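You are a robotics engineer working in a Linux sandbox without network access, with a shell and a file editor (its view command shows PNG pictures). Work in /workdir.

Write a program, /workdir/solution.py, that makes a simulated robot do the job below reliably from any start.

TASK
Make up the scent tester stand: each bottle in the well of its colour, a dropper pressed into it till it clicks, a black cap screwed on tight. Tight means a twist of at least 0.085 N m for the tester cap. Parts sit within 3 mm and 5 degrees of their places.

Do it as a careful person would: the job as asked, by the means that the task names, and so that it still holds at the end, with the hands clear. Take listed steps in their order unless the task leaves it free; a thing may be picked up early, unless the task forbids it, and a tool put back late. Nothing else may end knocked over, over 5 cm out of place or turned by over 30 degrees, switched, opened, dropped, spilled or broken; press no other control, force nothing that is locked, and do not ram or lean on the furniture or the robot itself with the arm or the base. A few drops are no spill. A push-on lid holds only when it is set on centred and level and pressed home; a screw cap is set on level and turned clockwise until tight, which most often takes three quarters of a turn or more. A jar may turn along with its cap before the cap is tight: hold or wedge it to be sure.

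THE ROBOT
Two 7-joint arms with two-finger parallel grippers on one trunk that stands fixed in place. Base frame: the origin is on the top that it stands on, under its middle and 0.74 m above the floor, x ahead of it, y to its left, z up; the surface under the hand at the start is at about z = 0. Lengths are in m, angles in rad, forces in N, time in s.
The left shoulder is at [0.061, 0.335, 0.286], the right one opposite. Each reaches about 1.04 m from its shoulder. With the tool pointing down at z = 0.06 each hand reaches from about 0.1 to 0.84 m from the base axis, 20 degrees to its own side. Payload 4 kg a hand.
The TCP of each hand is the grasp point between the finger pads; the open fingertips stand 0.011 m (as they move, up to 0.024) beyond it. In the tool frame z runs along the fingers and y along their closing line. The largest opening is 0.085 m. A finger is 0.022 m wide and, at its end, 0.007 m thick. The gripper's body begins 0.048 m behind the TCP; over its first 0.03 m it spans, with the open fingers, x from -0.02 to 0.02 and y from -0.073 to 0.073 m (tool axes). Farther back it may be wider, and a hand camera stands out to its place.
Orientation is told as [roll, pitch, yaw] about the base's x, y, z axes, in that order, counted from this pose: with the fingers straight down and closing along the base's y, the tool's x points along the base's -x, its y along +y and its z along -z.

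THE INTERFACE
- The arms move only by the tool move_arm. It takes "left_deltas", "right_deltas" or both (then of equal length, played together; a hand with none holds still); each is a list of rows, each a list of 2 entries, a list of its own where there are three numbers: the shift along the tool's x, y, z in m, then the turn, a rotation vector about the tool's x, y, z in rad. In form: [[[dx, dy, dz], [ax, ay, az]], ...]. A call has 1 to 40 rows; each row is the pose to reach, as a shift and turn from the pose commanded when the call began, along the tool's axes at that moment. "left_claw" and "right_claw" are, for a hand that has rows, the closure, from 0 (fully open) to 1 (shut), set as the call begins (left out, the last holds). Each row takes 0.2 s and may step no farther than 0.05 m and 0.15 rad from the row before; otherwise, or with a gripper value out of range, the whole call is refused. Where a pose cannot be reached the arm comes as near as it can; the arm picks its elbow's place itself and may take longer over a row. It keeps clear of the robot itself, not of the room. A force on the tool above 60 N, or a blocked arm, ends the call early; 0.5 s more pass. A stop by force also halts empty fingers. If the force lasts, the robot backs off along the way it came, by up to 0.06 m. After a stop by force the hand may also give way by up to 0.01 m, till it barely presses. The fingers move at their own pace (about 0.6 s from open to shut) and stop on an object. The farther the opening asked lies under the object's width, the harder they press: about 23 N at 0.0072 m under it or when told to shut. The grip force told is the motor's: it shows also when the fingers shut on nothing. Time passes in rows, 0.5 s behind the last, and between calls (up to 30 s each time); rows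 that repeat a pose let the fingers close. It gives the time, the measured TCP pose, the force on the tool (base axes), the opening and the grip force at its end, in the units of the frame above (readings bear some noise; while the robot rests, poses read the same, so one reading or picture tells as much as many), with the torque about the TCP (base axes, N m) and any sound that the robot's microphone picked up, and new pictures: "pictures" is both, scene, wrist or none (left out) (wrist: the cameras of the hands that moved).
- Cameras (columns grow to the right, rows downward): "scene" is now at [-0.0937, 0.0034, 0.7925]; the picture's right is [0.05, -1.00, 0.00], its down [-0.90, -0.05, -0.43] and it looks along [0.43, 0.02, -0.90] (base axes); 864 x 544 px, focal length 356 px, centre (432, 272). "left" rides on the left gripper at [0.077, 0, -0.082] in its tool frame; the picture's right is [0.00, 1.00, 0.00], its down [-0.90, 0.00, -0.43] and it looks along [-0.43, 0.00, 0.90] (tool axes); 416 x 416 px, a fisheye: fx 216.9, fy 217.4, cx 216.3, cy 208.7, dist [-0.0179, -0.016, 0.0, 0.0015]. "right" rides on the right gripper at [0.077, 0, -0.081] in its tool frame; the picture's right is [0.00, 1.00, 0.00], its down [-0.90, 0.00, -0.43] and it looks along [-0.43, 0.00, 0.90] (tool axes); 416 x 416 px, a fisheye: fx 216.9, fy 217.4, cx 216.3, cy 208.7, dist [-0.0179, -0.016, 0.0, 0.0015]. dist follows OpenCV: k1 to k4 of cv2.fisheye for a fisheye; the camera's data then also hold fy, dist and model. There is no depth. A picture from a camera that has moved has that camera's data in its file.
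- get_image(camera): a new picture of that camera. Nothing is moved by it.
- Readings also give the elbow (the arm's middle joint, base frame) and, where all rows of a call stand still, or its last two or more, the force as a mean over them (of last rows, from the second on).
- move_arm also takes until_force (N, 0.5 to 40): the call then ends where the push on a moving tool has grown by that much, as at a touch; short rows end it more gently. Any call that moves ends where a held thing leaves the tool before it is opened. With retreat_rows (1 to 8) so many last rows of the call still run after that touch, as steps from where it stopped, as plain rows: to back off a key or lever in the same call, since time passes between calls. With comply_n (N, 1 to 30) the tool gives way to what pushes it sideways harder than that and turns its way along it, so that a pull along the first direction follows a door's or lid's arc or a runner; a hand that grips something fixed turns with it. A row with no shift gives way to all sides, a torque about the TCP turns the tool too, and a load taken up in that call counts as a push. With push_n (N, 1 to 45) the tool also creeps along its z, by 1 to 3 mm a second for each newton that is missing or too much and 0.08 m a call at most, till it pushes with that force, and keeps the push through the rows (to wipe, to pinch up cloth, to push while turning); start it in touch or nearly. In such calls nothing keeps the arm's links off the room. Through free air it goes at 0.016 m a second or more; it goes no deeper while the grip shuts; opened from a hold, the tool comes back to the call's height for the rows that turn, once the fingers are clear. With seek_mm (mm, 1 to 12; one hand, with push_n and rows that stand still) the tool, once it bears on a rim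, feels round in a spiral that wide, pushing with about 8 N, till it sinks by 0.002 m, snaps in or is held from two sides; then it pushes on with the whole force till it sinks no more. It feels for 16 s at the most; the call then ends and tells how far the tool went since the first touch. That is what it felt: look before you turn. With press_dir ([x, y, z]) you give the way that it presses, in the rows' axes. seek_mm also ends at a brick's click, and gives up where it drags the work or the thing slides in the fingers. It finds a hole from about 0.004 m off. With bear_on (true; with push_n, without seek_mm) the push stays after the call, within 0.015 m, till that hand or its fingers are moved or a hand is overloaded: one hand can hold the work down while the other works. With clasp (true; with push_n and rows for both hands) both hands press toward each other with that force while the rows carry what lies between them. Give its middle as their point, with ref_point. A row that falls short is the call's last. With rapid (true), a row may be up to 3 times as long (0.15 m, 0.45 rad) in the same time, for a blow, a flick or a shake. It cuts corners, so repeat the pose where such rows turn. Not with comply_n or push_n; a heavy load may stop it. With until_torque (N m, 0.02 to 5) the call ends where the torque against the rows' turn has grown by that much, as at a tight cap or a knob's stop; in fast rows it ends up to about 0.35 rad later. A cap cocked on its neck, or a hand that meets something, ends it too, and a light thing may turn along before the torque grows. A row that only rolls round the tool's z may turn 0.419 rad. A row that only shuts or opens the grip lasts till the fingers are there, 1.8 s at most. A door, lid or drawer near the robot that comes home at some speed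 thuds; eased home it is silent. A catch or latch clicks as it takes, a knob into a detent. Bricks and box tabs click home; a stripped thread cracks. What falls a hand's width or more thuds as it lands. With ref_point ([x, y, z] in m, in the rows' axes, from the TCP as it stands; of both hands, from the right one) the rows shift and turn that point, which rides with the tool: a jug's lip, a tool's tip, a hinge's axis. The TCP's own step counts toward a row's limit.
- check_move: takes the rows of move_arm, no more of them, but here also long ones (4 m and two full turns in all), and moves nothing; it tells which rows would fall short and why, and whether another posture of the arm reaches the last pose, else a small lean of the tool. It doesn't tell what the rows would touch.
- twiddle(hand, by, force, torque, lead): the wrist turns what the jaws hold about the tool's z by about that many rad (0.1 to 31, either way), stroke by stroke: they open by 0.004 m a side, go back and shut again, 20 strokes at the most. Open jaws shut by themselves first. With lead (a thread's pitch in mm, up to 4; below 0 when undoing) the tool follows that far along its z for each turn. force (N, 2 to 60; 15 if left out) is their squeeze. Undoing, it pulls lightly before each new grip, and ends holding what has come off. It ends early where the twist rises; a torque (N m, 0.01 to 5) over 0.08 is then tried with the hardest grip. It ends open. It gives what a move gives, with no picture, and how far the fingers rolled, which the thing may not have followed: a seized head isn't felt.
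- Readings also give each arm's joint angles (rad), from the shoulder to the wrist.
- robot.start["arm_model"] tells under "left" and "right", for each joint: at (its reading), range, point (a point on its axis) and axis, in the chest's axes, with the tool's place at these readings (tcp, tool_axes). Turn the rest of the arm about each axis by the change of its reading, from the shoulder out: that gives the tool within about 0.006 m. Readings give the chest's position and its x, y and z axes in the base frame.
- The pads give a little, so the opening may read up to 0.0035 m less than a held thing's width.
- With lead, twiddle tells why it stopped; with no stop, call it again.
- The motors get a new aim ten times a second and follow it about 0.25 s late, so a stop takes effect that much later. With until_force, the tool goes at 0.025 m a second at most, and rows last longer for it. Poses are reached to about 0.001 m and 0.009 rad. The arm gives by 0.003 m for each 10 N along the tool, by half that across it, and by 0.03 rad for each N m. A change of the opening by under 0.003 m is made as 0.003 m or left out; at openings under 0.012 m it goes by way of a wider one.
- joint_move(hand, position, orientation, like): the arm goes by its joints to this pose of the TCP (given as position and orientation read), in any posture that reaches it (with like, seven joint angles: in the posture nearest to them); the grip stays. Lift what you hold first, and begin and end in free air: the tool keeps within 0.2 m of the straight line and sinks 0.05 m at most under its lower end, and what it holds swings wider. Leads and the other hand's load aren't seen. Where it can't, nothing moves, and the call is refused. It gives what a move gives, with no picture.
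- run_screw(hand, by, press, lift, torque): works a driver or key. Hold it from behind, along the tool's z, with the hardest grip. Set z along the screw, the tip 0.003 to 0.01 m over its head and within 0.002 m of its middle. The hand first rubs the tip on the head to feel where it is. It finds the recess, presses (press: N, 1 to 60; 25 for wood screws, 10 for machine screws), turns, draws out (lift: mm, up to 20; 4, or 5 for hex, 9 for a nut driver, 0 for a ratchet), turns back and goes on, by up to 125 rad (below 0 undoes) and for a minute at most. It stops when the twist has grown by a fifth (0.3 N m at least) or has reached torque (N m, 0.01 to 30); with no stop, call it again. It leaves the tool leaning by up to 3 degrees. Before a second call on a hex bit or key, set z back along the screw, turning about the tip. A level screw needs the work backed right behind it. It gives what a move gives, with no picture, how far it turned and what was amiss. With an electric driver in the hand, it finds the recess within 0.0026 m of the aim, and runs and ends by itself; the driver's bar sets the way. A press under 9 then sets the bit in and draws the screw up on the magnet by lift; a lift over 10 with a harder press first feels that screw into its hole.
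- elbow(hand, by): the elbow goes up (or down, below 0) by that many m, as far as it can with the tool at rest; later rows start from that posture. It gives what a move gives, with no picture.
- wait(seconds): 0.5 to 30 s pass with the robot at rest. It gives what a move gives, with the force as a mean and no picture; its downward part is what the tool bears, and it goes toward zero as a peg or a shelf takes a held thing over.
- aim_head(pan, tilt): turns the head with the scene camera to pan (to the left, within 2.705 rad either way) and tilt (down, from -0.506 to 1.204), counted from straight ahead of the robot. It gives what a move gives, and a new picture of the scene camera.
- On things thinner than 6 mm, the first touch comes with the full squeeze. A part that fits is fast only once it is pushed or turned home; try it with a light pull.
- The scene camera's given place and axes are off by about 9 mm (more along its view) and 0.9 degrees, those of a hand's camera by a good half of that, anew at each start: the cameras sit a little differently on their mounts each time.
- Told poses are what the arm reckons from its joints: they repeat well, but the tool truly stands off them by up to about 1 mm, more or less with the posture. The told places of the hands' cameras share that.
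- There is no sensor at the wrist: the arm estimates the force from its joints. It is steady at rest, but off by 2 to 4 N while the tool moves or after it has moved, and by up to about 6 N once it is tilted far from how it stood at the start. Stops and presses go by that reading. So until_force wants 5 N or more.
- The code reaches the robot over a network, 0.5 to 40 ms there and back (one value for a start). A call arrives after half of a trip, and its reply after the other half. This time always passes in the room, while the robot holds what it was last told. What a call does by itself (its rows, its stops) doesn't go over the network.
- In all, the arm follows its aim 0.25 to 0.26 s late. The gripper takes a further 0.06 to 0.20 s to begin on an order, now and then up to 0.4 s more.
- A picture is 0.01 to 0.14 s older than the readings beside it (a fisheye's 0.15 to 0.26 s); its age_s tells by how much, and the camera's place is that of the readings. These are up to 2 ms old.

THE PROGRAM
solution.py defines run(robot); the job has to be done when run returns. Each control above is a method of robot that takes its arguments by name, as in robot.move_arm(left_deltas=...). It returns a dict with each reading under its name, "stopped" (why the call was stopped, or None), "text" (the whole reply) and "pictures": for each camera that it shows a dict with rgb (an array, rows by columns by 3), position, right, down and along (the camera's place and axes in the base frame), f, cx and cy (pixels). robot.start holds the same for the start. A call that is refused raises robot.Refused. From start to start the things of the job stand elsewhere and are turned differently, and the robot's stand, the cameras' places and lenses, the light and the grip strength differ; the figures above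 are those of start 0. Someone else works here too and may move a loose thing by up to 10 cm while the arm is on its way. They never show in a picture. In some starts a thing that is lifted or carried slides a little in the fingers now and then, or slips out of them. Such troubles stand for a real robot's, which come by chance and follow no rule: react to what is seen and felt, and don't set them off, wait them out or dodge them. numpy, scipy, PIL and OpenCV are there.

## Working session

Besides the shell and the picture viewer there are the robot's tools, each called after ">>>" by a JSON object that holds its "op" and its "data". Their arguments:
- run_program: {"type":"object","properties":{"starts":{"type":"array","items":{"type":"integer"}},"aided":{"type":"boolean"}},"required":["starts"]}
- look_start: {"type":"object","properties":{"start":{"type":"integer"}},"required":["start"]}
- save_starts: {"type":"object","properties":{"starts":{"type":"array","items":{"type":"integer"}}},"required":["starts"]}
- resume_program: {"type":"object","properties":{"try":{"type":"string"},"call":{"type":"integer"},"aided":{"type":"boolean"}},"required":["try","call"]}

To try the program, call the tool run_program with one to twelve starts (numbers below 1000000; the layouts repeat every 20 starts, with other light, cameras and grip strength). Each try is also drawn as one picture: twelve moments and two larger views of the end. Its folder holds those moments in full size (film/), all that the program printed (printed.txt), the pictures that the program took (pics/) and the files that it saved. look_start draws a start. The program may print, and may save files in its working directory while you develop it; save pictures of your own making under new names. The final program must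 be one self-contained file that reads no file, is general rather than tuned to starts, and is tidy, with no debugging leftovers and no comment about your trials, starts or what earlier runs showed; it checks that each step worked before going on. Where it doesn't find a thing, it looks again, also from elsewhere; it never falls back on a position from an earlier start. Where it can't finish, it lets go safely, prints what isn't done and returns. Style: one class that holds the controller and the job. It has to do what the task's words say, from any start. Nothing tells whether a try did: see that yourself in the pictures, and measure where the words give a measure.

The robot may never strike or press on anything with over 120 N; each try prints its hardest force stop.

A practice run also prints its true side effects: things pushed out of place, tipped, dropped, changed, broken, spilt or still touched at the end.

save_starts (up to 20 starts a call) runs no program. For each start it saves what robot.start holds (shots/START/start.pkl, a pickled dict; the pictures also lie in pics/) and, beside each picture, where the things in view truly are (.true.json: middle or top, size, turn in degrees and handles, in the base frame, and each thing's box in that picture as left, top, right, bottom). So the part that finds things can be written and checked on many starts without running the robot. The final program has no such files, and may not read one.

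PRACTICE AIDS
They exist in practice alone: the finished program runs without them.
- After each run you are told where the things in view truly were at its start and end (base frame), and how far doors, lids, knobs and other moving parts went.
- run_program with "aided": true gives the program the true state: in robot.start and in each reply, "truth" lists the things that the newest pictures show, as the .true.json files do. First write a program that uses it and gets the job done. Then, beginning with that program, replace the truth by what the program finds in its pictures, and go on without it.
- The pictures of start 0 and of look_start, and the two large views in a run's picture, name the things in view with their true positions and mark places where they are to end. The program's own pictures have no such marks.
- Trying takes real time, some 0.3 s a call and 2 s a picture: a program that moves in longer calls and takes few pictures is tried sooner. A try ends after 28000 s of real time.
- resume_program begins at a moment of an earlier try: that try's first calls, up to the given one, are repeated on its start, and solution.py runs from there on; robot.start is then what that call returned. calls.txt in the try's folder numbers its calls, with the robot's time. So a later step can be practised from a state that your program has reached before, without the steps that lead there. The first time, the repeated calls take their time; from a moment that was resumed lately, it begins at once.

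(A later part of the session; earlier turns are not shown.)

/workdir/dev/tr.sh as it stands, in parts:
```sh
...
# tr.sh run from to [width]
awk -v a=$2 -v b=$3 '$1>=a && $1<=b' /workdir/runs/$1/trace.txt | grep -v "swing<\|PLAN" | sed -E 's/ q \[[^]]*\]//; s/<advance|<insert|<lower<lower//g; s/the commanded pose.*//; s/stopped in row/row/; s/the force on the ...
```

```bash
cd /workdir; grep -H -E "SETBACK|JOLT" runs/016_start*/trace.txt | sed 's/runs\/016_start//; s/\/trace.txt//' | cut -c1-230; cat dev/tr.sh
```

```text
200:  176.7 JOLT [-23.7, 80.5]
200:  233.9 JOLT [0.5, -36.3]
200:  467.5 JOLT [26.4, 39.5]
200: 1244.9 SETBACK Refused('it found no way there; nothing moved') ['advance', 'hand_over', 'hand_over', 'attempt', 'travel', 'swing', 'command', 'command', 'call', '_answer']
200: 1244.9 SETBACK Refused('it found no way there; nothing moved') ['advance', 'hand_over', 'hand_over', 'attempt', 'travel', 'swing', 'command', 'command', 'call', '_answer']
200: 1244.9 SETBACK Refused('it found no way there; nothing moved') ['advance', 'hand_over', 'hand_over', 'attempt', 'travel', 'swing', 'command', 'command', 'call', '_answer']
201:  158.6 JOLT [-7.8, 75.8]
201:  226.8 JOLT [-35.6, -0.7]
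201:  442.3 JOLT [28.1, -27.1]
201:  548.1 SETBACK RuntimeError('the grip on the dropper is 24.1 mm wide') ['advance', 'pick', 'pick']
203:  119.3 JOLT [-69.1, -54.6]
203:  119.3 SETBACK RuntimeError('the left hand cannot get over well 1') ['advance', 'insert', 'insert', 'line_up', 'line_up']
203:  119.3 SETBACK RuntimeError('the left hand cannot get over well 1') ['advance', 'insert', 'insert', 'line_up', 'line_up']
203:  119.3 SETBACK RuntimeError('the left hand cannot get over well 1') ['advance', 'insert', 'insert', 'line_up', 'line_up']
203:  159.0 JOLT [-11.0, -92.3]
203:  266.1 SETBACK RuntimeError('the bottle cannot be seen from the right hand') ['advance', 'close_in']
203:  340.1 SETBACK RuntimeError('the left hand fell short: None') ['advance', 'insert', 'insert', 'line_up', 'line_up', 'go_on', 'reach']
203:  362.3 JOLT [35.5, -16.3]
206:  120.4 JOLT [35.0, -31.1]
206:  156.4 JOLT [-21.9, -86.1]
206:  175.0 SETBACK RuntimeError('the bottle cannot be seen from the right hand') ['advance', 'close_in']
206:  306.8 SETBACK RuntimeError('the bottle slipped out of the right hand') ['advance', 'pick', 'pick', 'reach', 'glide', 'command', 'command']
206:  315.2 JOLT [9.7, 37.1]
206:  347.2 SETBACK RuntimeError('the bottle slipped out of the right hand') ['advance', 'pick', 'pick', 'reach', 'glide', 'command', 'command']
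206: 1056.0 SETBACK Refused('it found no way there; nothing moved') ['advance', 'insert', 'insert', 'line_up', 'line_up', 'attempt', 'travel', 'swing', 'command', 'command', 'call', '_answer']
207:  184.5 JOLT [-60.5, 75.2]
207:  252.6 JOLT [-33.9, 4.6]
207:  252.6 SETBACK RuntimeError('the right hand cannot get over well 1') ['advance', 'insert', 'insert', 'line_up', 'line_up']
207:  252.6 SETBACK RuntimeError('the right hand cannot get over well 1') ['advance', 'insert', 'insert', 'line_up', 'line_up']
207:  252.6 SETBACK RuntimeError('the right hand cannot get over well 1') ['advance', 'insert', 'insert', 'line_up', 'line_up']
207:  429.2 JOLT [-36.3, -55.6]
207:  910.0 SETBACK RuntimeError('no hand got over a cap') ['advance', 'close_in']
208:  176.1 JOLT [-76.3, -54.3]
208:  248.6 JOLT [37.2, -66.5]
208:  454.7 JOLT [-15.1, 68.3]
208:  465.4 SETBACK RuntimeError('the dropper cannot be seen from the left hand') ['advance', 'close_in']
210:  196.6 JOLT [-53.7, 31.3]
210:  208.3 SETBACK RuntimeError('the bottle cannot be seen from the right hand') ['advance', 'close_in']
210:  390.8 JOLT [61.2, 17.2]
210:  451.9 JOLT [90.5, 18.1]
212:  204.7 JOLT [32.4, -61.9]
212:  485.6 JOLT [21.9, 50.7]
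212:  525.9 JOLT [50.3, 2.2]
212:  626.6 SETBACK RuntimeError('the dropper cannot be seen from the left hand') ['advance', 'close_in']
214:  189.1 JOLT [-13.2, -42.7]
214:  563.0 JOLT [39.1, 32.7]
214:  620.0 JOLT [-15.3, 25.8]
215:  200.9 JOLT [-72.6, 44.9]
215:  237.3 SETBACK Refused('it found no way there; nothing moved') ['advance', 'insert', 'insert', 'line_up', 'line_up', 'attempt', 'travel', 'swing', 'command', 'command', 'call', '_answer']
215:  407.6 JOLT [-64.0, -26.4]
215:  407.6 SETBACK RuntimeError('the right hand cannot get over well 5') ['advance', 'insert', 'insert', 'line_up', 'line_up']
215:  407.6 SETBACK RuntimeError('the right hand cannot get over well 5') ['advance', 'insert', 'insert', 'line_up', 'line_up']
215:  407.6 SETBACK RuntimeError('the right hand cannot get over well 5') ['advance', 'insert', 'insert', 'line_up', 'line_up']
215:  538.6 JOLT [5.8, -76.0]
217:  144.5 JOLT [72.2, -64.0]
217:  178.9 JOLT [42.5, -57.3]
217:  246.0 SETBACK RuntimeError('the bottle slipped out of the right hand') ['advance', 'pick', 'pick', 'reach', 'glide', 'command', 'command']
217:  273.7 SETBACK RuntimeError('the bottle slipped out of the right hand') ['advance', 'pick', 'pick', 'reach', 'glide', 'command', 'command']
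217:  381.3 JOLT [32.1, 1.2]
217:  942.1 SETBACK Refused('it found no way there; nothing moved') ['advance', 'hand_over', 'hand_over', 'attempt', 'travel', 'swing', 'command', 'command', 'call', '_answer']
217:  942.1 SETBACK Refused('it found no way there; nothing moved') ['advance', 'hand_over', 'hand_over', 'attempt', 'travel', 'swing', 'command', 'command', 'call', '_answer']
217:  942.1 SETBACK Refused('it found no way there; nothing moved') ['advance', 'hand_over', 'hand_over', 'attempt', 'travel', 'swing', 'command', 'command', 'call', '_answer']
217: 1009.1 SETBACK RuntimeError('the cap is held upside down') ['advance', 'insert', 'insert', 'lower', 'lower']
219:  193.6 JOLT [37.3, -17.4]
219:  448.5 JOLT [47.6, 26.6]
219:  489.8 JOLT [52.0, 22.4]
219:  502.2 SETBACK RuntimeError('the dropper cannot be seen from the right hand') ['advance', 'close_in']
#!/bin/bash
# tr.sh run from to [width]
awk -v a=$2 -v b=$3 '$1>=a && $1<=b' /workdir/runs/$1/trace.txt | grep -v "swing<\|PLAN" | sed -E 's/ q \[[^]]*\]//; s/<advance|<insert|<lower<lower//g; s/the commanded pose.*//; s/stopped in row/row/; s/the force on the tool changed by as much as was asked/force/; s/ +/ /g' | cut -c1-${4:-200}
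```

```bash
cd /workdir; awk '$1>=1225 && $1<=1275' runs/016_start200/trace.txt | cut -c1-260; echo; awk '$1>=915 && $1<=1030' runs/016_start217/trace.txt | cut -c1-260
```

```text
 1228.3    swing<park<travel r dt 3.9 [0.381, -0.4284, 0.5706] w 0.0355 F [0.2, 2.5, -1.1] q [-0.27, -0.25, 0.02, 1.35, 0.0, 1.5, 0.6] dq 0.03  
 1232.5    swing<travel<attempt l dt 4.2 [0.274, -0.3513, 0.1797] w 0.0437 F [2.4, 0.5, -0.3] q [1.28, 0.96, 0.01, 0.76, 0.04, 1.23, 1.32] dq 0.01  
 1233.6 LOOK 128 left close_in
 1233.6 PLAN cap [0.288, -0.347, 0.013] left well 0 cost 1.10 lean 11 open 0.043 pass True off [-0.014, 0.0, 0.0165]
 1236.3    glide<reach<go_on l dt 2.7 [0.2752, -0.3511, 0.0626] w 0.0437 F [1.2, 0.8, 0.3] q [1.29, 1.06, 0.0, 0.93, 0.06, 0.96, 1.28]   
 1237.3 LOOK 129 left close_in
 1237.3 PLAN cap [0.288, -0.346, 0.013] left well 0 cost 1.12 lean 11 open 0.043 pass True off [-0.014, 0.0, 0.0165]
 1239.3    glide<reach<go_on l dt 2.0 [0.2742, -0.3505, 0.0623] w 0.0437 F [2.0, 1.5, -0.5] q [1.28, 1.05, -0.0, 0.94, 0.06, 0.96, 1.31]   
 1239.3 PICK cap tester cap well None err [0.0, 0.5, 0.1] clues [2.26, 1.29, 0.0] yaw 30 -150.0
 1241.1    glide<feel_to<pick l dt 1.8 [0.2747, -0.3503, 0.0286] w 0.0437 F [0.6, 0.4, 1.1] q [1.28, 1.1, -0.01, 0.96, 0.07, 0.89, 1.3]  {'until_force': 10.0} 
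 1242.3    set_opening<pick<pick l dt 1.2 [0.2746, -0.3502, 0.029] w 0.0248 F [0.6, 1.2, 0.9] q [1.28, 1.1, -0.01, 0.94, 0.07, 0.91, 1.31]   
 1243.8    glide<reach<pick l dt 1.5 [0.2744, -0.3502, 0.18] w 0.0248 F [0.7, 0.7, -1.1] q [1.27, 0.95, -0.04, 0.77, 0.08, 1.23, 1.32]   
 1244.9 LOOK 130 left pick
 1244.9 HELD left cap 1 change [0.0, -0.0, -0.6] err [0.9, 0.7, -0.5] tilt 90.1 90
 1244.9    swing<travel<attempt l dt 0.0 [0.2744, -0.3503, 0.1803] w 0.0248 F [0.7, 1.0, -1.0] q [1.27, 0.95, -0.04, 0.77, 0.08, 1.23, 1.32] dq 1.97  
 1244.9 SETBACK Refused('it found no way there; nothing moved') ['advance', 'hand_over', 'hand_over', 'attempt', 'travel', 'swing', 'command', 'command', 'call', '_answer']
 1244.9    swing<travel<attempt l dt 0.0 [0.2744, -0.3503, 0.1803] w 0.0248 F [0.7, 1.0, -1.0] q [1.27, 0.95, -0.04, 0.77, 0.08, 1.23, 1.32] dq 1.97  
 1244.9 SETBACK Refused('it found no way there; nothing moved') ['advance', 'hand_over', 'hand_over', 'attempt', 'travel', 'swing', 'command', 'command', 'call', '_answer']
 1244.9    swing<travel<attempt l dt 0.0 [0.2744, -0.3503, 0.1803] w 0.0248 F [0.7, 1.0, -1.0] q [1.27, 0.95, -0.04, 0.77, 0.08, 1.23, 1.32] dq 1.97  
 1244.9 SETBACK Refused('it found no way there; nothing moved') ['advance', 'hand_over', 'hand_over', 'attempt', 'travel', 'swing', 'command', 'command', 'call', '_answer']
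 1246.8    swing<travel<attempt l dt 1.9 [0.3106, -0.2498, 0.1794] w 0.0248 F [1.1, 1.3, 1.6] q [1.15, 0.88, -0.02, 0.9, 0.02, 1.36, 1.18] dq 0.02  
 1247.8 LOOK 131 left set_down
 1255.1    glide<set_down<advance l dt 7.3 [0.3094, -0.2499, 0.0298] w 0.0248 F [0.3, 0.2, -0.6] q [1.15, 1.04, -0.01, 1.07, 0.01, 1.03, 1.19]  {'until_force': 8.0} 
 1255.8    glide<set_down<advance l dt 0.7 [0.3102, -0.2494, 0.0294] w 0.0248 F [-0.9, 0.0, 0.2] q [1.16, 1.03, -0.01, 1.08, 0.01, 1.03, 1.18]  {'until_force': 8.0} 
 1257.0    set_opening<let_go<set_down l dt 1.2 [0.3102, -0.2494, 0.0295] w 0.04 F [-0.9, 0.0, 0.1] q [1.16, 1.03, -0.01, 1.08, 0.01, 1.03, 1.18]   
 1258.5    glide<reach<set_down l dt 1.5 [0.3099, -0.2496, 0.1802] w 0.04 F [0.0, 0.2, -0.2] q [1.14, 0.88, -0.04, 0.9, 0.02, 1.36, 1.18]   
 1259.5 LOOK 132 left set_down
 1259.5 PLAN cap [0.319, -0.241, 0.013] left well 0 cost 0.78 lean 0 open 0.043 pass True off [-0.014, 0.0, 0.0148]
 1261.6    swing<travel<attempt l dt 2.1 [0.3097, -0.251, 0.1801] w 0.04 F [-0.4, 0.9, 0.1] q [1.15, 0.88, -0.03, 0.9, 0.02, 1.36, 1.17] dq 0.03  
 1262.8    set_opening<close_in<advance l dt 1.2 [0.3098, -0.2509, 0.18] w 0.0428 F [-0.4, 0.9, 0.1] q [1.15, 0.88, -0.03, 0.9, 0.02, 1.36, 1.17]   
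 1263.8 LOOK 133 left close_in
 1263.8 PLAN cap [0.319, -0.241, 0.013] left well 0 cost 0.78 lean 0 open 0.043 pass True off [-0.014, 0.0, 0.0148]
 1266.3    glide<reach<go_on l dt 2.5 [0.309, -0.2508, 0.0605] w 0.0428 F [0.6, 0.3, 1.0] q [1.16, 1.0, -0.02, 1.05, 0.02, 1.1, 1.17]   
 1267.4 LOOK 134 left close_in
 1267.4 PLAN cap [0.319, -0.241, 0.013] left well 0 cost 0.80 lean 0 open 0.043 pass True off [-0.014, -0.0, 0.0148]
 1269.5    glide<reach<go_on l dt 2.1 [0.3092, -0.2517, 0.0606] w 0.0428 F [-0.2, 0.6, 0.9] q [1.15, 1.0, -0.02, 1.05, 0.01, 1.09, 1.17]   
 1269.5 PICK cap tester cap well 0 err [0.0, 0.1, 0.4] clues [4.39, 4.46, 0.0] yaw 46 -44.0
 1271.3    glide<feel_to<pick l dt 1.8 [0.3088, -0.251, 0.028] w 0.0428 F [-0.5, 0.0, 0.7] q [1.16, 1.04, -0.02, 1.06, 0.02, 1.04, 1.17]  {'until_force': 10.0} 
 1272.5    set_opening<pick<pick l dt 1.2 [0.3088, -0.2512, 0.0283] w 0.0252 F [0.9, 0.2, 1.4] q [1.16, 1.04, -0.02, 1.07, 0.02, 1.03, 1.17]   
 1274.0    glide<reach<pick l dt 1.5 [0.3086, -0.2512, 0.1802] w 0.0252 F [0.3, 0.0, 1.1] q [1.16, 0.88, -0.01, 0.89, 0.01, 1.37, 1.18]   

  917.4    stroke<run_down<screw_cap r dt 11.6 [0.3393, -0.056, 0.1123] w 0.0388 F [0.2, 0.9, 1.3] q [0.48, 0.5, -0.4, 1.97, 0.28, 0.72, 0.48]  {'by': 1.9} ['fingers rolled: 0.035', 'strokes: 2', 'stopped: the twist at the wrist rose to the torque asked for']
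  918.6    set_opening<let_go<insert r dt 1.2 [0.3393, -0.056, 0.1123] w 0.036 F [0.3, 1.0, 1.3] q [0.48, 0.5, -0.4, 1.97, 0.28, 0.72, 0.48]   
  918.6 SEATED cap 4
  919.5    glide<rise<recover r dt 0.9 [0.3398, -0.0567, 0.1808] w 0.036 F [0.7, 1.6, 1.7] q [0.42, 0.38, -0.46, 1.88, 0.21, 0.92, 0.56]   
  919.5 PLAN cap [0.435, -0.097, 0.013] left well 1 cost 0.79 lean 0 open 0.043 pass True off [-0.014, 0.0, 0.0148]
  922.8    swing<park<travel r dt 3.3 [0.3811, -0.429, 0.5713] w 0.036 F [2.4, -0.2, 1.6] q [-0.28, -0.25, 0.02, 1.35, 0.0, 1.5, 0.55] dq 0.02  
  926.5    swing<travel<attempt l dt 3.7 [0.4293, -0.1107, 0.1795] w 0.0436 F [1.3, 0.5, 1.3] q [0.86, 0.73, -0.03, 1.2, 0.02, 1.21, 1.08] dq 0.03  
  927.5 LOOK 118 left close_in
  927.5 PLAN cap [0.436, -0.097, 0.013] left well 0 cost 0.76 lean 0 open 0.043 pass True off [-0.014, -0.0, 0.0148]
  930.9    glide<reach<go_on l dt 3.4 [0.4306, -0.1093, 0.0602] w 0.0436 F [0.4, 0.7, 1.0] q [0.84, 0.87, -0.04, 1.34, 0.04, 0.94, 1.08]   
  931.9 LOOK 119 left close_in
  931.9 PLAN cap [0.436, -0.097, 0.013] left well 0 cost 0.78 lean 0 open 0.043 pass True off [-0.014, 0.0, 0.0148]
  936.6    glide<reach<go_on l dt 4.7 [0.4307, -0.1102, 0.0609] w 0.0436 F [1.6, 0.8, 0.1] q [0.84, 0.87, -0.04, 1.33, 0.04, 0.94, 1.08]   
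  936.6 PICK cap tester cap well None err [-0.0, 0.1, -0.0] clues [2.35, 5.77, 0.0] yaw 67 -113.0
  938.5    glide<feel_to<pick l dt 1.9 [0.431, -0.1096, 0.0274] w 0.0436 F [0.7, 0.2, 1.5] q [0.85, 0.93, -0.04, 1.34, 0.04, 0.88, 1.07]  {'until_force': 10.0} 
  939.6    set_opening<pick<pick l dt 1.1 [0.431, -0.1095, 0.0273] w 0.0256 F [0.7, 0.2, 1.5] q [0.85, 0.93, -0.04, 1.34, 0.04, 0.88, 1.07]   
  941.1    glide<reach<pick l dt 1.5 [0.4299, -0.1098, 0.1811] w 0.0256 F [0.2, 0.5, -0.2] q [0.85, 0.73, -0.04, 1.2, 0.03, 1.21, 1.08]   
  942.1 LOOK 120 left pick
  942.1 HELD left cap 1 change [-0.0, 0.0, -0.3] err [-0.3, -0.3, 0.2] tilt 89.9 90
  942.1    swing<travel<attempt l dt 0.0 [0.4301, -0.1101, 0.1806] w 0.0256 F [0.1, 0.6, 0.0] q [0.85, 0.73, -0.04, 1.2, 0.03, 1.21, 1.08] dq 1.79  
  942.1 SETBACK Refused('it found no way there; nothing moved') ['advance', 'hand_over', 'hand_over', 'attempt', 'travel', 'swing', 'command', 'command', 'call', '_answer']
  942.1    swing<travel<attempt l dt 0.0 [0.4301, -0.1101, 0.1806] w 0.0256 F [0.1, 0.6, 0.0] q [0.85, 0.73, -0.04, 1.2, 0.03, 1.21, 1.08] dq 1.79  
  942.1 SETBACK Refused('it found no way there; nothing moved') ['advance', 'hand_over', 'hand_over', 'attempt', 'travel', 'swing', 'command', 'command', 'call', '_answer']
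  942.1    swing<travel<attempt l dt 0.0 [0.4301, -0.1101, 0.1806] w 0.0256 F [0.1, 0.6, 0.0] q [0.85, 0.73, -0.04, 1.2, 0.03, 1.21, 1.08] dq 1.79  
  942.1 SETBACK Refused('it found no way there; nothing moved') ['advance', 'hand_over', 'hand_over', 'attempt', 'travel', 'swing', 'command', 'command', 'call', '_answer']
  944.9    swing<travel<attempt l dt 2.8 [0.1898, -0.0696, 0.1801] w 0.0256 F [1.4, 0.7, 0.3] q [1.25, 0.4, 0.0, 1.79, -0.01, 0.95, 1.11] dq 0.01  
  945.9 LOOK 121 left set_down
  953.5    glide<set_down<advance l dt 7.6 [0.1909, -0.0702, 0.0286] w 0.0256 F [0.6, -0.1, 1.2] q [1.26, 0.69, 0.0, 1.94, 0.0, 0.52, 1.1]  {'until_force': 8.0} 
  954.2    glide<set_down<advance l dt 0.7 [0.1898, -0.0702, 0.0283] w 0.0256 F [0.8, -0.4, 1.3] q [1.26, 0.68, 0.0, 1.94, 0.0, 0.51, 1.09]  {'until_force': 8.0} 
  955.3    set_opening<let_go<set_down l dt 1.1 [0.1899, -0.0701, 0.0282] w 0.0404 F [0.9, 0.4, 0.8] q [1.25, 0.69, -0.0, 1.94, 0.0, 0.52, 1.1]   
  957.0    glide<reach<set_down l dt 1.7 [0.1896, -0.0695, 0.1804] w 0.0404 F [0.4, 0.1, 0.1] q [1.25, 0.4, -0.0, 1.8, 0.0, 0.94, 1.1]   
  958.0 LOOK 122 left set_down
  958.0 FORGET cap [199.8, -60.3] true off 21
  958.0 PLAN cap [0.184, -0.047, 0.013] left well 0 cost 0.67 lean 0 open 0.043 pass True off [0.014, 0.0, 0.0148]
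  960.9    swing<travel<attempt l dt 2.9 [0.1946, -0.0366, 0.1804] w 0.0404 F [1.1, -0.9, 1.4] q [1.21, 0.34, -0.0, 1.89, 0.0, 0.91, 1.13] dq 0.01  
  962.1    set_opening<close_in<advance l dt 1.2 [0.1943, -0.0367, 0.1801] w 0.0436 F [0.5, 0.5, 0.7] q [1.22, 0.34, -0.0, 1.89, 0.01, 0.91, 1.12]   
  963.1 LOOK 123 left close_in
  963.1 PLAN cap [0.184, -0.047, 0.013] left well 0 cost 0.67 lean 0 open 0.043 pass True off [0.014, 0.0, 0.0148]
  965.7    glide<reach<go_on l dt 2.6 [0.1935, -0.0364, 0.0604] w 0.0436 F [0.9, 0.5, 1.3] q [1.22, 0.57, 0.0, 2.03, -0.0, 0.54, 1.15]   
  966.8 LOOK 124 left close_in
  966.8 PLAN cap [0.184, -0.047, 0.013] left well 0 cost 0.70 lean 0 open 0.043 pass True off [0.014, -0.0, 0.0148]
  968.3    glide<reach<go_on l dt 1.5 [0.1943, -0.0366, 0.0606] w 0.0436 F [0.4, 0.9, 0.4] q [1.22, 0.57, 0.0, 2.02, -0.01, 0.55, 1.15]   
  968.3 PICK cap tester cap well None err [0.0, 0.1, -0.9] clues [-0.14, -0.14, -0.0] yaw -135 135.0
  970.1    glide<feel_to<pick l dt 1.8 [0.1942, -0.0369, 0.028] w 0.0436 F [0.9, 0.9, 0.5] q [1.21, 0.65, -0.0, 2.04, 0.0, 0.45, 1.15]  {'until_force': 10.0} 
  971.2    set_opening<pick<pick l dt 1.1 [0.1938, -0.037, 0.0276] w 0.0256 F [-0.2, 0.3, -0.3] q [1.23, 0.65, 0.0, 2.05, 0.0, 0.44, 1.14]   
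  972.9    glide<reach<pick l dt 1.7 [0.1956, -0.0367, 0.181] w 0.0256 F [0.5, 0.7, 0.7] q [1.22, 0.35, 0.0, 1.88, -0.0, 0.92, 1.15]   
  973.9 LOOK 125 left pick
  973.9 HELD left cap 1 change [-0.0, 0.0, -0.5] err [-0.7, 0.2, 0.3] tilt 90.1 90
  978.6    swing<travel<attempt l dt 4.7 [0.3904, 0.0206, 0.1649] w 0.0256 F [-0.1, -0.4, 0.7] q [0.25, 0.48, -0.02, 2.17, -1.31, 0.77, 2.42] dq 0.02  
  982.5    swing<travel<attempt r dt 3.9 [0.3898, -0.0598, 0.2247] w 0.036 F [0.6, 0.0, 2.5] q [0.13, 0.32, -0.03, 2.13, -1.08, 0.9, 0.64] dq 0.03  
  983.4    set_opening<hand_over<hand_over r dt 0.9 [0.3898, -0.0598, 0.2247] w 0.0428 F [0.6, 0.0, 2.6] q [0.13, 0.32, -0.03, 2.13, -1.08, 0.9, 0.64]   
  984.4 LOOK 126 left hand_over
  985.6 LOOK 127 right hand_over
  985.6 HELD left cap 2 change [-0.1, 0.0, -0.1] err [-1.0, 0.2, 0.2] tilt 45.2 135
  986.7    glide<reach<take_over r dt 1.1 [0.3899, -0.0308, 0.1955] w 0.0428 F [-2.7, -0.9, 0.8] q [0.19, 0.4, -0.05, 2.14, -1.2, 0.82, 0.72]   
  988.1    glide<feel_to<take_over r dt 1.4 [0.3907, -0.0176, 0.1829] w 0.0428 F [-1.6, -1.5, 2.3] q [0.22, 0.44, -0.07, 2.15, -1.26, 0.77, 0.78]  {'until_force': 10.0} 
  989.7    set_opening<take_over<hand_over r dt 1.6 [0.3911, -0.0179, 0.1832] w 0.026 F [0.8, -0.6, 1.8] q [0.22, 0.43, -0.07, 2.15, -1.26, 0.76, 0.76]   
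  990.8    set_opening<let_go<hand_over l dt 1.1 [0.3903, 0.0204, 0.165] w 0.0428 F [-0.6, -0.3, 0.8] q [0.25, 0.48, -0.02, 2.17, -1.31, 0.77, 2.42]   
  991.7    glide<reach<hand_over l dt 0.9 [0.3896, 0.0699, 0.2146] w 0.0428 F [1.8, 0.0, 0.4] q [0.16, 0.34, 0.04, 2.15, -1.12, 0.92, 2.29]   
  992.7 LOOK 128 right hand_over
  994.0 LOOK 129 left hand_over
  994.0 HELD right cap 2 change [-0.2, 0.0, 0.7] err [-0.2, 0.3, 1.6] tilt 45.0 135
  994.0 MISMATCH right [-0.2, 0.0, -0.0] offset [-1.0, 0.0, 25.2]
  998.1    swing<park<travel l dt 4.1 [0.3808, 0.4284, 0.5708] w 0.0428 F [1.4, 0.8, 0.5] q [-0.26, -0.25, 0.02, 1.35, 0.01, 1.5, 2.28] dq 0.04  
 1002.6    swing<travel<attempt r dt 4.5 [0.3396, 0.1676, 0.1797] w 0.026 F [-1.0, 0.2, -0.6] q [1.07, 0.72, 0.02, 1.22, -0.02, 1.2, 1.06] dq 0.02  
 1003.6 LOOK 130 right line_up
 1003.6 HELD right cap 1 change [-0.0, 0.0, 0.2] err [-0.4, -0.4, 1.4] tilt 0.2 179
 1004.9    glide<reach<go_on r dt 1.3 [0.3363, 0.1686, 0.1549] w 0.026 F [0.6, 1.4, -0.9] q [1.07, 0.74, 0.02, 1.26, -0.01, 1.14, 1.05]   
 1005.9 LOOK 131 right line_up
 1005.9 HELD right cap 1 change [0.0, 0.0, 0.1] err [-0.9, 0.5, 1.3] tilt 0.3 179
 1006.8    glide<reach<go_on r dt 0.9 [0.337, 0.1674, 0.1548] w 0.026 F [-3.5, 0.8, 0.2] q [1.07, 0.74, 0.02, 1.26, -0.01, 1.14, 1.05]   
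 1006.8 AIM cap tester cap well 0 miss [1.1, -0.7] tilt 179
 1008.1    glide<sink<lower r dt 1.3 [0.3376, 0.1681, 0.1471] w 0.026 F [0.0, -0.1, 0.4] q [1.07, 0.75, 0.01, 1.27, -0.01, 1.12, 1.05]  {'until_force': 7.0} ['stopped in row 1 (right hand): the force on the tool changed by as much as was asked; the commanded p
 1009.1    glide<sink<lower r dt 1.0 [0.3376, 0.1678, 0.1471] w 0.026 F [0.9, -0.8, 1.9] q [1.06, 0.75, 0.01, 1.27, -0.01, 1.12, 1.05]  {'until_force': 7.0} ['stopped in row 1 (right hand): the force on the tool changed by as much as was asked; the commanded p
 1009.1 LOWERED cap height 26.7
 1009.1 SETBACK RuntimeError('the cap is held upside down') ['advance', 'insert', 'insert', 'lower', 'lower']
 1009.8    glide<rise<recover r dt 0.7 [0.3368, 0.1672, 0.1803] w 0.026 F [-0.7, 0.5, 0.6] q [1.06, 0.71, 0.0, 1.23, -0.0, 1.2, 1.05]   
 1012.8    swing<travel<attempt r dt 3.0 [0.1836, -0.0017, 0.2229] w 0.026 F [-2.5, -0.4, 3.4] q [0.25, 0.52, -0.62, 1.86, -0.4, 1.18, 1.71] dq 0.01  
 1015.0    swing<travel<attempt r dt 2.2 [0.2146, -0.0443, 0.1796] w 0.026 F [-2.6, -0.8, 1.4] q [-0.31, 0.77, -0.9, 2.14, -0.46, 0.82, 2.21] dq 0.02  
 1016.0 LOOK 132 right set_down
 1022.8    glide<set_down<advance r dt 6.8 [0.214, -0.0443, 0.0367] w 0.026 F [-2.2, -0.1, 1.2] q [-0.21, 1.15, -0.73, 2.15, -0.34, 0.5, 2.37]  {'until_force': 8.0} 
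 1023.5    glide<set_down<advance r dt 0.7 [0.2137, -0.0444, 0.0379] w 0.026 F [-2.4, -0.9, 1.8] q [-0.21, 1.15, -0.74, 2.15, -0.34, 0.5, 2.37]  {'until_force': 8.0} 
 1024.4    set_opening<let_go<set_down r dt 0.9 [0.2137, -0.0444, 0.0378] w 0.0408 F [-2.4, -0.9, 1.9] q [-0.21, 1.15, -0.74, 2.15, -0.34, 0.5, 2.37]   
 1026.1    glide<reach<set_down r dt 1.7 [0.2144, -0.0442, 0.1796] w 0.0408 F [-1.4, -0.4, 1.9] q [-0.31, 0.77, -0.91, 2.15, -0.45, 0.81, 2.2]   
 1027.1 LOOK 133 right set_down
 1027.1 FORGET cap [199.5, -30.2] true off 19
 1027.1 PLAN cap [0.201, -0.05, 0.013] left well 1 cost 0.87 lean 0 open 0.043 pass True off [0.014, 0.0, 0.0148]
```

```bash
cd /workdir; awk '$1>=1040 && $1<=1070' runs/016_start206/trace.txt | cut -c1-260; echo; awk '$1>=225 && $1<=250' runs/016_start215/trace.txt | cut -c1-260
```

```text
 1041.0    swing<travel<attempt l dt 5.1 [0.3897, 0.0605, 0.2245] w 0.0429 F [-1.4, -1.8, -0.8] q [0.15, 0.32, 0.0, 2.13, -1.08, 0.92, -2.49] dq 0.01  
 1042.1 LOOK 122 right hand_over
 1043.3 LOOK 123 left hand_over
 1043.3 HELD right cap 2 change [-0.5, 0.0, 0.3] err [1.2, -0.9, 0.1] tilt 45.0 45
 1044.5    glide<reach<take_over l dt 1.2 [0.3891, 0.031, 0.195] w 0.0429 F [-0.4, -0.2, -1.6] q [0.2, 0.4, -0.04, 2.15, -1.2, 0.81, -2.41]   
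 1045.8    glide<feel_to<take_over l dt 1.3 [0.3904, 0.0173, 0.1815] w 0.0429 F [-1.5, -0.8, 0.5] q [0.23, 0.44, -0.06, 2.14, -1.25, 0.78, -2.39]  {'until_force': 10.0} 
 1047.4    set_opening<take_over<hand_over l dt 1.6 [0.3905, 0.0177, 0.1815] w 0.0261 F [-1.2, -0.6, 0.9] q [0.23, 0.44, -0.06, 2.14, -1.25, 0.78, -2.39]   
 1048.4    set_opening<let_go<hand_over r dt 1.0 [0.3901, -0.02, 0.1649] w 0.0429 F [0.1, 0.3, 2.3] q [0.24, 0.48, -0.04, 2.17, -1.31, 0.77, 2.42]   
 1049.5    glide<reach<hand_over r dt 1.1 [0.3897, -0.0697, 0.215] w 0.0429 F [-1.4, 1.0, -0.5] q [0.15, 0.34, 0.03, 2.15, -1.1, 0.92, 2.28]   
 1050.5 LOOK 124 left hand_over
 1051.8 LOOK 125 right hand_over
 1051.8 HELD left cap 2 change [-0.1, -0.0, -0.1] err [0.8, -0.4, -0.5] tilt 45.0 45
 1051.8 MISMATCH left [0.4, 0.0, -0.0] offset [0.4, -0.0, 24.4]
 1056.0    swing<park<travel r dt 4.2 [0.3809, -0.4276, 0.5711] w 0.0429 F [1.4, 3.1, 1.1] q [-0.23, -0.26, 0.04, 1.35, 0.03, 1.5, 2.25] dq 0.07  
 1056.0    swing<travel<attempt l dt 0.0 [0.3903, 0.018, 0.1816] w 0.0261 F [-0.9, -1.8, 0.3] q [0.23, 0.44, -0.06, 2.14, -1.25, 0.78, -2.39] dq 1.39  
 1056.0 SETBACK Refused('it found no way there; nothing moved') ['advance', 'insert', 'insert', 'line_up', 'line_up', 'attempt', 'travel', 'swing', 'command', 'command', 'call', '_answer']
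 1061.9    swing<travel<attempt l dt 5.9 [0.4221, -0.1496, 0.1803] w 0.0261 F [-2.0, -0.7, -1.9] q [0.92, 0.79, -0.02, 1.07, 0.01, 1.28, -1.53] dq 0.02  
 1062.9 LOOK 126 left line_up
 1062.9 HELD left cap 1 change [0.0, 0.0, -0.2] err [0.0, -0.4, -0.3] tilt 0.1 1
 1064.1    glide<reach<go_on l dt 1.2 [0.4231, -0.1502, 0.1534] w 0.0261 F [-2.7, -1.4, -1.0] q [0.92, 0.82, -0.01, 1.11, 0.01, 1.21, -1.54]   
 1065.2 LOOK 127 left line_up
 1065.2 HELD left cap 1 change [0.0, 0.0, -0.1] err [-0.7, 0.1, -1.0] tilt 0.1 1
 1066.2    glide<reach<go_on l dt 1.0 [0.422, -0.1486, 0.1532] w 0.0261 F [-2.0, -1.7, -1.2] q [0.92, 0.82, -0.01, 1.12, 0.01, 1.21, -1.54]   
 1066.2 AIM cap tester cap well 4 miss [-0.5, 0.6] tilt 1
 1068.7    glide<sink<lower l dt 2.5 [0.4221, -0.1504, 0.1178] w 0.0261 F [-2.5, -0.6, -1.2] q [0.92, 0.85, -0.01, 1.16, 0.01, 1.13, -1.53]  {'until_force': 7.0} ['stopped in row 2 (left hand): the force on the tool changed by as much as was asked; the command
 1068.7 LOWERED cap height -1.3
 1069.8    press<run_down<screw_cap l dt 1.1 [0.4224, -0.1505, 0.1177] w 0.0261 F [-3.5, 0.9, 6.2] q [0.92, 0.86, -0.01, 1.16, 0.01, 1.13, -1.53]  {'push_n': 5.0} 

  225.2 LOOK 30 right close_in
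  225.2 PLAN bottle [0.451, 0.303, 0.037] right well 4 cost 1.31 lean 15 open 0.052 pass False off [0.0046, -0.0, 0.0216]
  228.2    glide<reach<go_on r dt 3.0 [0.45, 0.302, 0.1077] w 0.0521 F [1.5, -0.4, -1.0] q [1.07, 1.09, -0.05, 0.72, 0.22, 1.14, 2.4]   
  229.2 LOOK 31 right close_in
  229.2 PLAN bottle [0.451, 0.303, 0.037] right well 4 cost 1.32 lean 15 open 0.052 pass False off [0.0046, -0.0, 0.0216]
  231.2    glide<reach<go_on r dt 2.0 [0.4502, 0.3032, 0.1073] w 0.0521 F [1.5, -0.1, -0.6] q [1.07, 1.1, -0.05, 0.71, 0.22, 1.14, 2.41]   
  231.2 PICK bottle sandalwood tester well 4 err [0.5, -0.6, 0.0] clues [-1.35, -0.03, 1.37] yaw 24 114.0
  233.7    glide<feel_to<pick r dt 2.5 [0.4506, 0.3029, 0.0583] w 0.0521 F [1.4, 0.1, -0.3] q [1.08, 1.14, -0.01, 0.76, 0.2, 1.04, 2.4]  {'until_force': 10.0} 
  234.8    set_opening<pick<pick r dt 1.1 [0.4506, 0.303, 0.0585] w 0.03 F [1.5, -0.2, -0.6] q [1.08, 1.14, -0.01, 0.76, 0.2, 1.04, 2.4]   
  236.3    glide<reach<pick r dt 1.5 [0.4499, 0.3025, 0.1802] w 0.03 F [0.5, -0.5, -2.5] q [1.07, 1.05, -0.04, 0.57, 0.2, 1.32, 2.45]   
  237.3 LOOK 32 right pick
  237.3 HELD right bottle 1 change [-0.1, 0.0, -0.5] err [-1.1, -0.2, -0.1] tilt 0.1 0
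  237.3    swing<travel<attempt r dt 0.0 [0.45, 0.3023, 0.1802] w 0.03 F [0.6, -0.5, -2.3] q [1.07, 1.05, -0.04, 0.57, 0.2, 1.32, 2.45] dq 1.48  
  237.3 SETBACK Refused('it found no way there; nothing moved') ['advance', 'insert', 'insert', 'line_up', 'line_up', 'attempt', 'travel', 'swing', 'command', 'command', 'call', '_answer']
  241.6    swing<travel<attempt r dt 4.3 [0.3856, 0.3014, 0.192] w 0.03 F [1.9, -0.6, -2.9] q [1.11, 0.93, -0.01, 0.78, 0.05, 1.23, 1.29] dq 0.01  
  245.6    swing<travel<attempt r dt 4.0 [0.3248, 0.2895, 0.2062] w 0.03 F [2.7, 0.4, -3.7] q [1.15, 0.81, 0.04, 0.98, -0.13, 1.16, 0.15] dq 0.01  
  250.0    swing<travel<attempt r dt 4.4 [0.1489, 0.2209, 0.1801] w 0.03 F [-1.8, -0.2, -2.2] q [1.27, 0.75, 0.0, 1.19, -0.26, 1.3, -1.15] dq 0.01  
```

```bash
cd /workdir; awk '$1>=290 && $1<=375' runs/016_start206/trace.txt | grep -v "swing<" | sed -E 's/ q \[[^]]*\]//' | cut -c1-330; echo; awk '$1>=235 && $1<=305' runs/016_start217/trace.txt | grep -v "swing<" | sed -E 's/ q \[[^]]*\]//' | cut -c1-330
```

```text
  293.2    set_opening<close_in<advance r dt 0.9 [0.3058, 0.3232, 0.1802] w 0.0519 F [-2.4, 2.2, 1.0]   
  294.3 LOOK 40 right close_in
  294.3 PLAN bottle [0.304, 0.324, 0.037] right well 3 cost 1.02 lean 15 open 0.052 pass False off [0.0046, 0.0, 0.0216]
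  297.0    glide<reach<go_on r dt 2.7 [0.3042, 0.3233, 0.1063] w 0.0519 F [-2.4, 2.2, 2.6]   
  298.0 LOOK 41 right close_in
  298.0 PLAN bottle [0.304, 0.324, 0.037] right well 3 cost 1.03 lean 15 open 0.052 pass False off [0.0046, 0.0, 0.0216]
  301.8    glide<reach<go_on r dt 3.8 [0.3048, 0.3236, 0.1074] w 0.0519 F [-3.5, 0.6, 2.0]   
  301.8 PICK bottle peony tester well 3 err [0.1, -0.6, 0.0] clues [3.97, -3.61, -0.36] yaw 37 128.0
  304.2    glide<feel_to<pick r dt 2.4 [0.3039, 0.3236, 0.0589] w 0.0519 F [-0.7, 0.7, 1.5]  {'until_force': 10.0} 
  305.4    set_opening<pick<pick r dt 1.2 [0.3039, 0.3235, 0.0588] w 0.0299 F [-0.8, 0.7, 1.9]   
  306.8    glide<reach<pick r dt 1.4 [0.3043, 0.323, 0.1809] w 0.0 F [-2.8, 3.8, 0.3]   ['stopped in row 4 (right hand): the held thing left the tool; the commanded pose is now the measured one']
  306.8 SETBACK RuntimeError('the bottle slipped out of the right hand') ['advance', 'pick', 'pick', 'reach', 'glide', 'command', 'command']
  315.2 LOOK 42 left look_at
  315.2 PLAN bottle [0.293, 0.432, 0.015] right well 3 cost 1.44 lean 25 open 0.052 pass True off [0.0276, 0.0, 0.0272]
  315.2 JOLT [9.7, 37.1]
  315.2 PLAN bottle [0.302, 0.469, 0.015] left well 3 cost 1.32 lean 0 open 0.052 pass True off [0.027, 0.0, 0.0129]
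  322.5    set_opening<close_in<advance l dt 1.2 [0.298, 0.4426, 0.18] w 0.0525 F [-1.4, -3.5, -0.6]   
  323.5 LOOK 43 left close_in
  323.5 FORGET bottle [302.3, 469.4] true off 40
  323.5 PLAN bottle [0.292, 0.432, 0.015] right well 3 cost 1.34 lean 25 open 0.052 pass True off [0.0276, 0.0, 0.0272]
  337.1    set_opening<close_in<advance r dt 1.4 [0.2937, 0.3953, 0.1802] w 0.0516 F [0.4, 1.9, 1.7]   
  338.1 LOOK 44 right close_in
  338.1 PLAN bottle [0.293, 0.431, 0.015] right well 3 cost 1.14 lean 25 open 0.052 pass True off [0.0276, -0.0, 0.0272]
  340.1    glide<reach<go_on r dt 2.0 [0.2954, 0.3956, 0.0611] w 0.0516 F [-2.1, 1.1, 1.3]   
  341.2 LOOK 45 right close_in
  341.2 PLAN bottle [0.293, 0.431, 0.015] right well 3 cost 1.16 lean 25 open 0.052 pass True off [0.0276, 0.0, 0.0272]
  342.7    glide<reach<go_on r dt 1.5 [0.2944, 0.3954, 0.0605] w 0.0516 F [-0.7, 1.9, 1.1]   
  342.7 PICK bottle peony tester well 3 err [-0.0, 0.8, -0.1] clues [2.51, -2.46, -0.04] yaw 94 -44.0
  344.6    glide<feel_to<pick r dt 1.9 [0.295, 0.3944, 0.0281] w 0.0516 F [0.4, 2.4, 3.3]  {'until_force': 10.0} 
  345.7    set_opening<pick<pick r dt 1.1 [0.2949, 0.3942, 0.0279] w 0.0299 F [0.3, 2.4, 3.5]   
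  347.2    glide<reach<pick r dt 1.5 [0.2947, 0.3942, 0.1636] w 0.0 F [-2.8, 1.4, 1.3]   ['stopped in row 5 (right hand): the held thing left the tool; the commanded pose is now the measured one']
  347.2 SETBACK RuntimeError('the bottle slipped out of the right hand') ['advance', 'pick', 'pick', 'reach', 'glide', 'command', 'command']
  357.8    set_opening<look_at<look_over l dt 1.2 [0.3295, 0.3741, 0.1801] w 0.0853 F [-0.9, -1.2, 1.4]   
  358.8 LOOK 46 left look_at
  358.8 PLAN bottle [0.303, 0.371, 0.015] right well 3 cost 1.18 lean 13 open 0.052 pass True off [0.0277, -0.0, 0.0187]
  368.1    set_opening<close_in<advance r dt 1.1 [0.3111, 0.3413, 0.1799] w 0.0528 F [-2.0, 3.7, 1.9]   
  369.2 LOOK 47 right close_in
  369.2 PLAN bottle [0.302, 0.371, 0.015] right well 3 cost 1.06 lean 13 open 0.052 pass True off [0.0277, 0.0, 0.0187]
  371.4    glide<reach<go_on r dt 2.2 [0.3108, 0.3415, 0.0608] w 0.0528 F [-1.7, 3.3, -1.6]   
  372.4 LOOK 48 right close_in
  372.4 PLAN bottle [0.303, 0.371, 0.015] right well 3 cost 1.08 lean 13 open 0.052 pass True off [0.0277, 0.0, 0.0187]
  374.1    glide<reach<go_on r dt 1.7 [0.3117, 0.3412, 0.0604] w 0.0528 F [-2.0, 2.8, -1.6]   
  374.1 PICK bottle peony tester well 3 err [-0.0, 0.3, -0.7] clues [2.63, -2.49, -0.13] yaw 105 -139.0

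  236.8    glide<reach<go_on r dt 4.1 [0.19, 0.127, 0.1066] w 0.052 F [-1.2, -0.7, -0.3]   
  237.8 LOOK 29 right close_in
  237.8 PLAN bottle [0.189, 0.127, 0.037] right well 4 cost 0.70 lean 0 open 0.052 pass False off [0.0, 0.0, 0.0219]
  241.1    glide<reach<go_on r dt 3.3 [0.1888, 0.1272, 0.1066] w 0.052 F [-1.1, -0.2, 0.7]   
  241.1 PICK bottle sandalwood tester well 4 err [0.1, -0.9, 0.0] clues [-4.43, -0.12, 4.55] yaw 67 -111.0
  243.5    glide<feel_to<pick r dt 2.4 [0.1898, 0.1273, 0.0592] w 0.052 F [2.1, -0.4, 1.1]  {'until_force': 10.0} 
  244.6    set_opening<pick<pick r dt 1.1 [0.1898, 0.1271, 0.0591] w 0.03 F [1.8, -0.4, 1.2]   
  246.0    glide<reach<pick r dt 1.4 [0.1888, 0.1281, 0.1805] w 0.0 F [-0.1, -1.3, 0.9]   ['stopped in row 4 (right hand): the held thing left the tool; the commanded pose is now the measured one']
  246.0 SETBACK RuntimeError('the bottle slipped out of the right hand') ['advance', 'pick', 'pick', 'reach', 'glide', 'command', 'command']
  248.5    set_opening<look_at<look_over r dt 1.3 [0.1689, 0.0933, 0.1801] w 0.0853 F [-1.3, -0.7, 1.9]   
  249.5 LOOK 30 right look_at
  249.5 PLAN bottle [0.196, 0.067, 0.037] right well 1 cost 0.70 lean 0 open 0.052 pass False off [0.0, 0.0, 0.0219]
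  257.3    set_opening<close_in<advance r dt 1.1 [0.1964, 0.0672, 0.1801] w 0.0524 F [2.4, -0.1, 1.0]   
  258.4 LOOK 31 right close_in
  258.4 PLAN bottle [0.196, 0.068, 0.037] right well 1 cost 0.66 lean 0 open 0.052 pass False off [-0.0, 0.0, 0.0219]
  262.7    glide<reach<go_on r dt 4.3 [0.1952, 0.0673, 0.1065] w 0.0524 F [-1.0, 0.4, 3.3]   
  263.7 LOOK 32 right close_in
  263.7 PLAN bottle [0.196, 0.068, 0.037] right well 1 cost 0.68 lean 0 open 0.052 pass False off [0.0, 0.0, 0.0219]
  268.4    glide<reach<go_on r dt 4.7 [0.1956, 0.0677, 0.1071] w 0.0524 F [-0.6, 2.2, 2.1]   
  268.4 PICK bottle orange tester well 1 err [0.2, -0.1, 0.0] clues [8.46, 0.07, -8.53] yaw 70 70.0
  270.8    glide<feel_to<pick r dt 2.4 [0.1962, 0.0677, 0.0584] w 0.0524 F [-0.6, -1.4, 1.4]  {'until_force': 10.0} 
  272.4    set_opening<pick<pick r dt 1.6 [0.1963, 0.0677, 0.0586] w 0.03 F [-0.7, -1.4, 1.8]   
  273.7    glide<reach<pick r dt 1.3 [0.196, 0.068, 0.1644] w 0.0 F [-1.4, 0.6, 0.7]   ['stopped in row 4 (right hand): the held thing left the tool; the commanded pose is now the measured one']
  273.7 SETBACK RuntimeError('the bottle slipped out of the right hand') ['advance', 'pick', 'pick', 'reach', 'glide', 'command', 'command']
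  276.4    set_opening<look_at<look_over r dt 1.5 [0.1759, 0.0335, 0.1801] w 0.0848 F [1.7, -0.4, 0.2]   
  277.4 LOOK 33 right look_at
  277.4 FORGET dropper [194.6, 11.8] true off 107
  277.4 PLAN bottle [0.26, 0.182, 0.015] right well 4 cost 0.89 lean 0 open 0.052 pass True off [0.027, -0.0, 0.0129]
  284.4    set_opening<close_in<advance r dt 1.1 [0.2467, 0.1592, 0.1797] w 0.052 F [0.0, 0.2, 2.4]   
  285.4 LOOK 34 right close_in
  285.4 PLAN bottle [0.261, 0.181, 0.015] right well 4 cost 0.87 lean 0 open 0.052 pass True off [0.027, 0.0, 0.0129]
  290.0    glide<reach<go_on r dt 4.6 [0.2463, 0.1583, 0.061] w 0.052 F [-1.2, -1.3, 0.5]   
  291.0 LOOK 35 right close_in
  291.0 PLAN bottle [0.261, 0.181, 0.015] right well 4 cost 0.89 lean 0 open 0.052 pass True off [0.027, 0.0, 0.0129]
  296.7    glide<reach<go_on r dt 5.7 [0.246, 0.1584, 0.0603] w 0.052 F [-2.7, -0.1, 0.7]   
  296.7 PICK bottle sandalwood tester well 4 err [-0.0, 0.0, -1.0] clues [-7.67, 0.0, 7.67] yaw 58 -31.0
  298.5    glide<feel_to<pick r dt 1.8 [0.2462, 0.1575, 0.0278] w 0.052 F [-0.6, 0.2, 2.0]  {'until_force': 10.0} 
  300.1    set_opening<pick<pick r dt 1.6 [0.2462, 0.1577, 0.0278] w 0.03 F [-0.6, -0.1, 2.0]   
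  301.6    glide<reach<pick r dt 1.5 [0.2473, 0.1575, 0.1804] w 0.03 F [-1.5, -1.0, 0.6]   
  302.6 LOOK 36 right pick
  302.6 HELD right bottle 1 change [-0.0, -0.0, 0.0] err [-0.5, 0.9, -0.5] tilt 90.0 90
```

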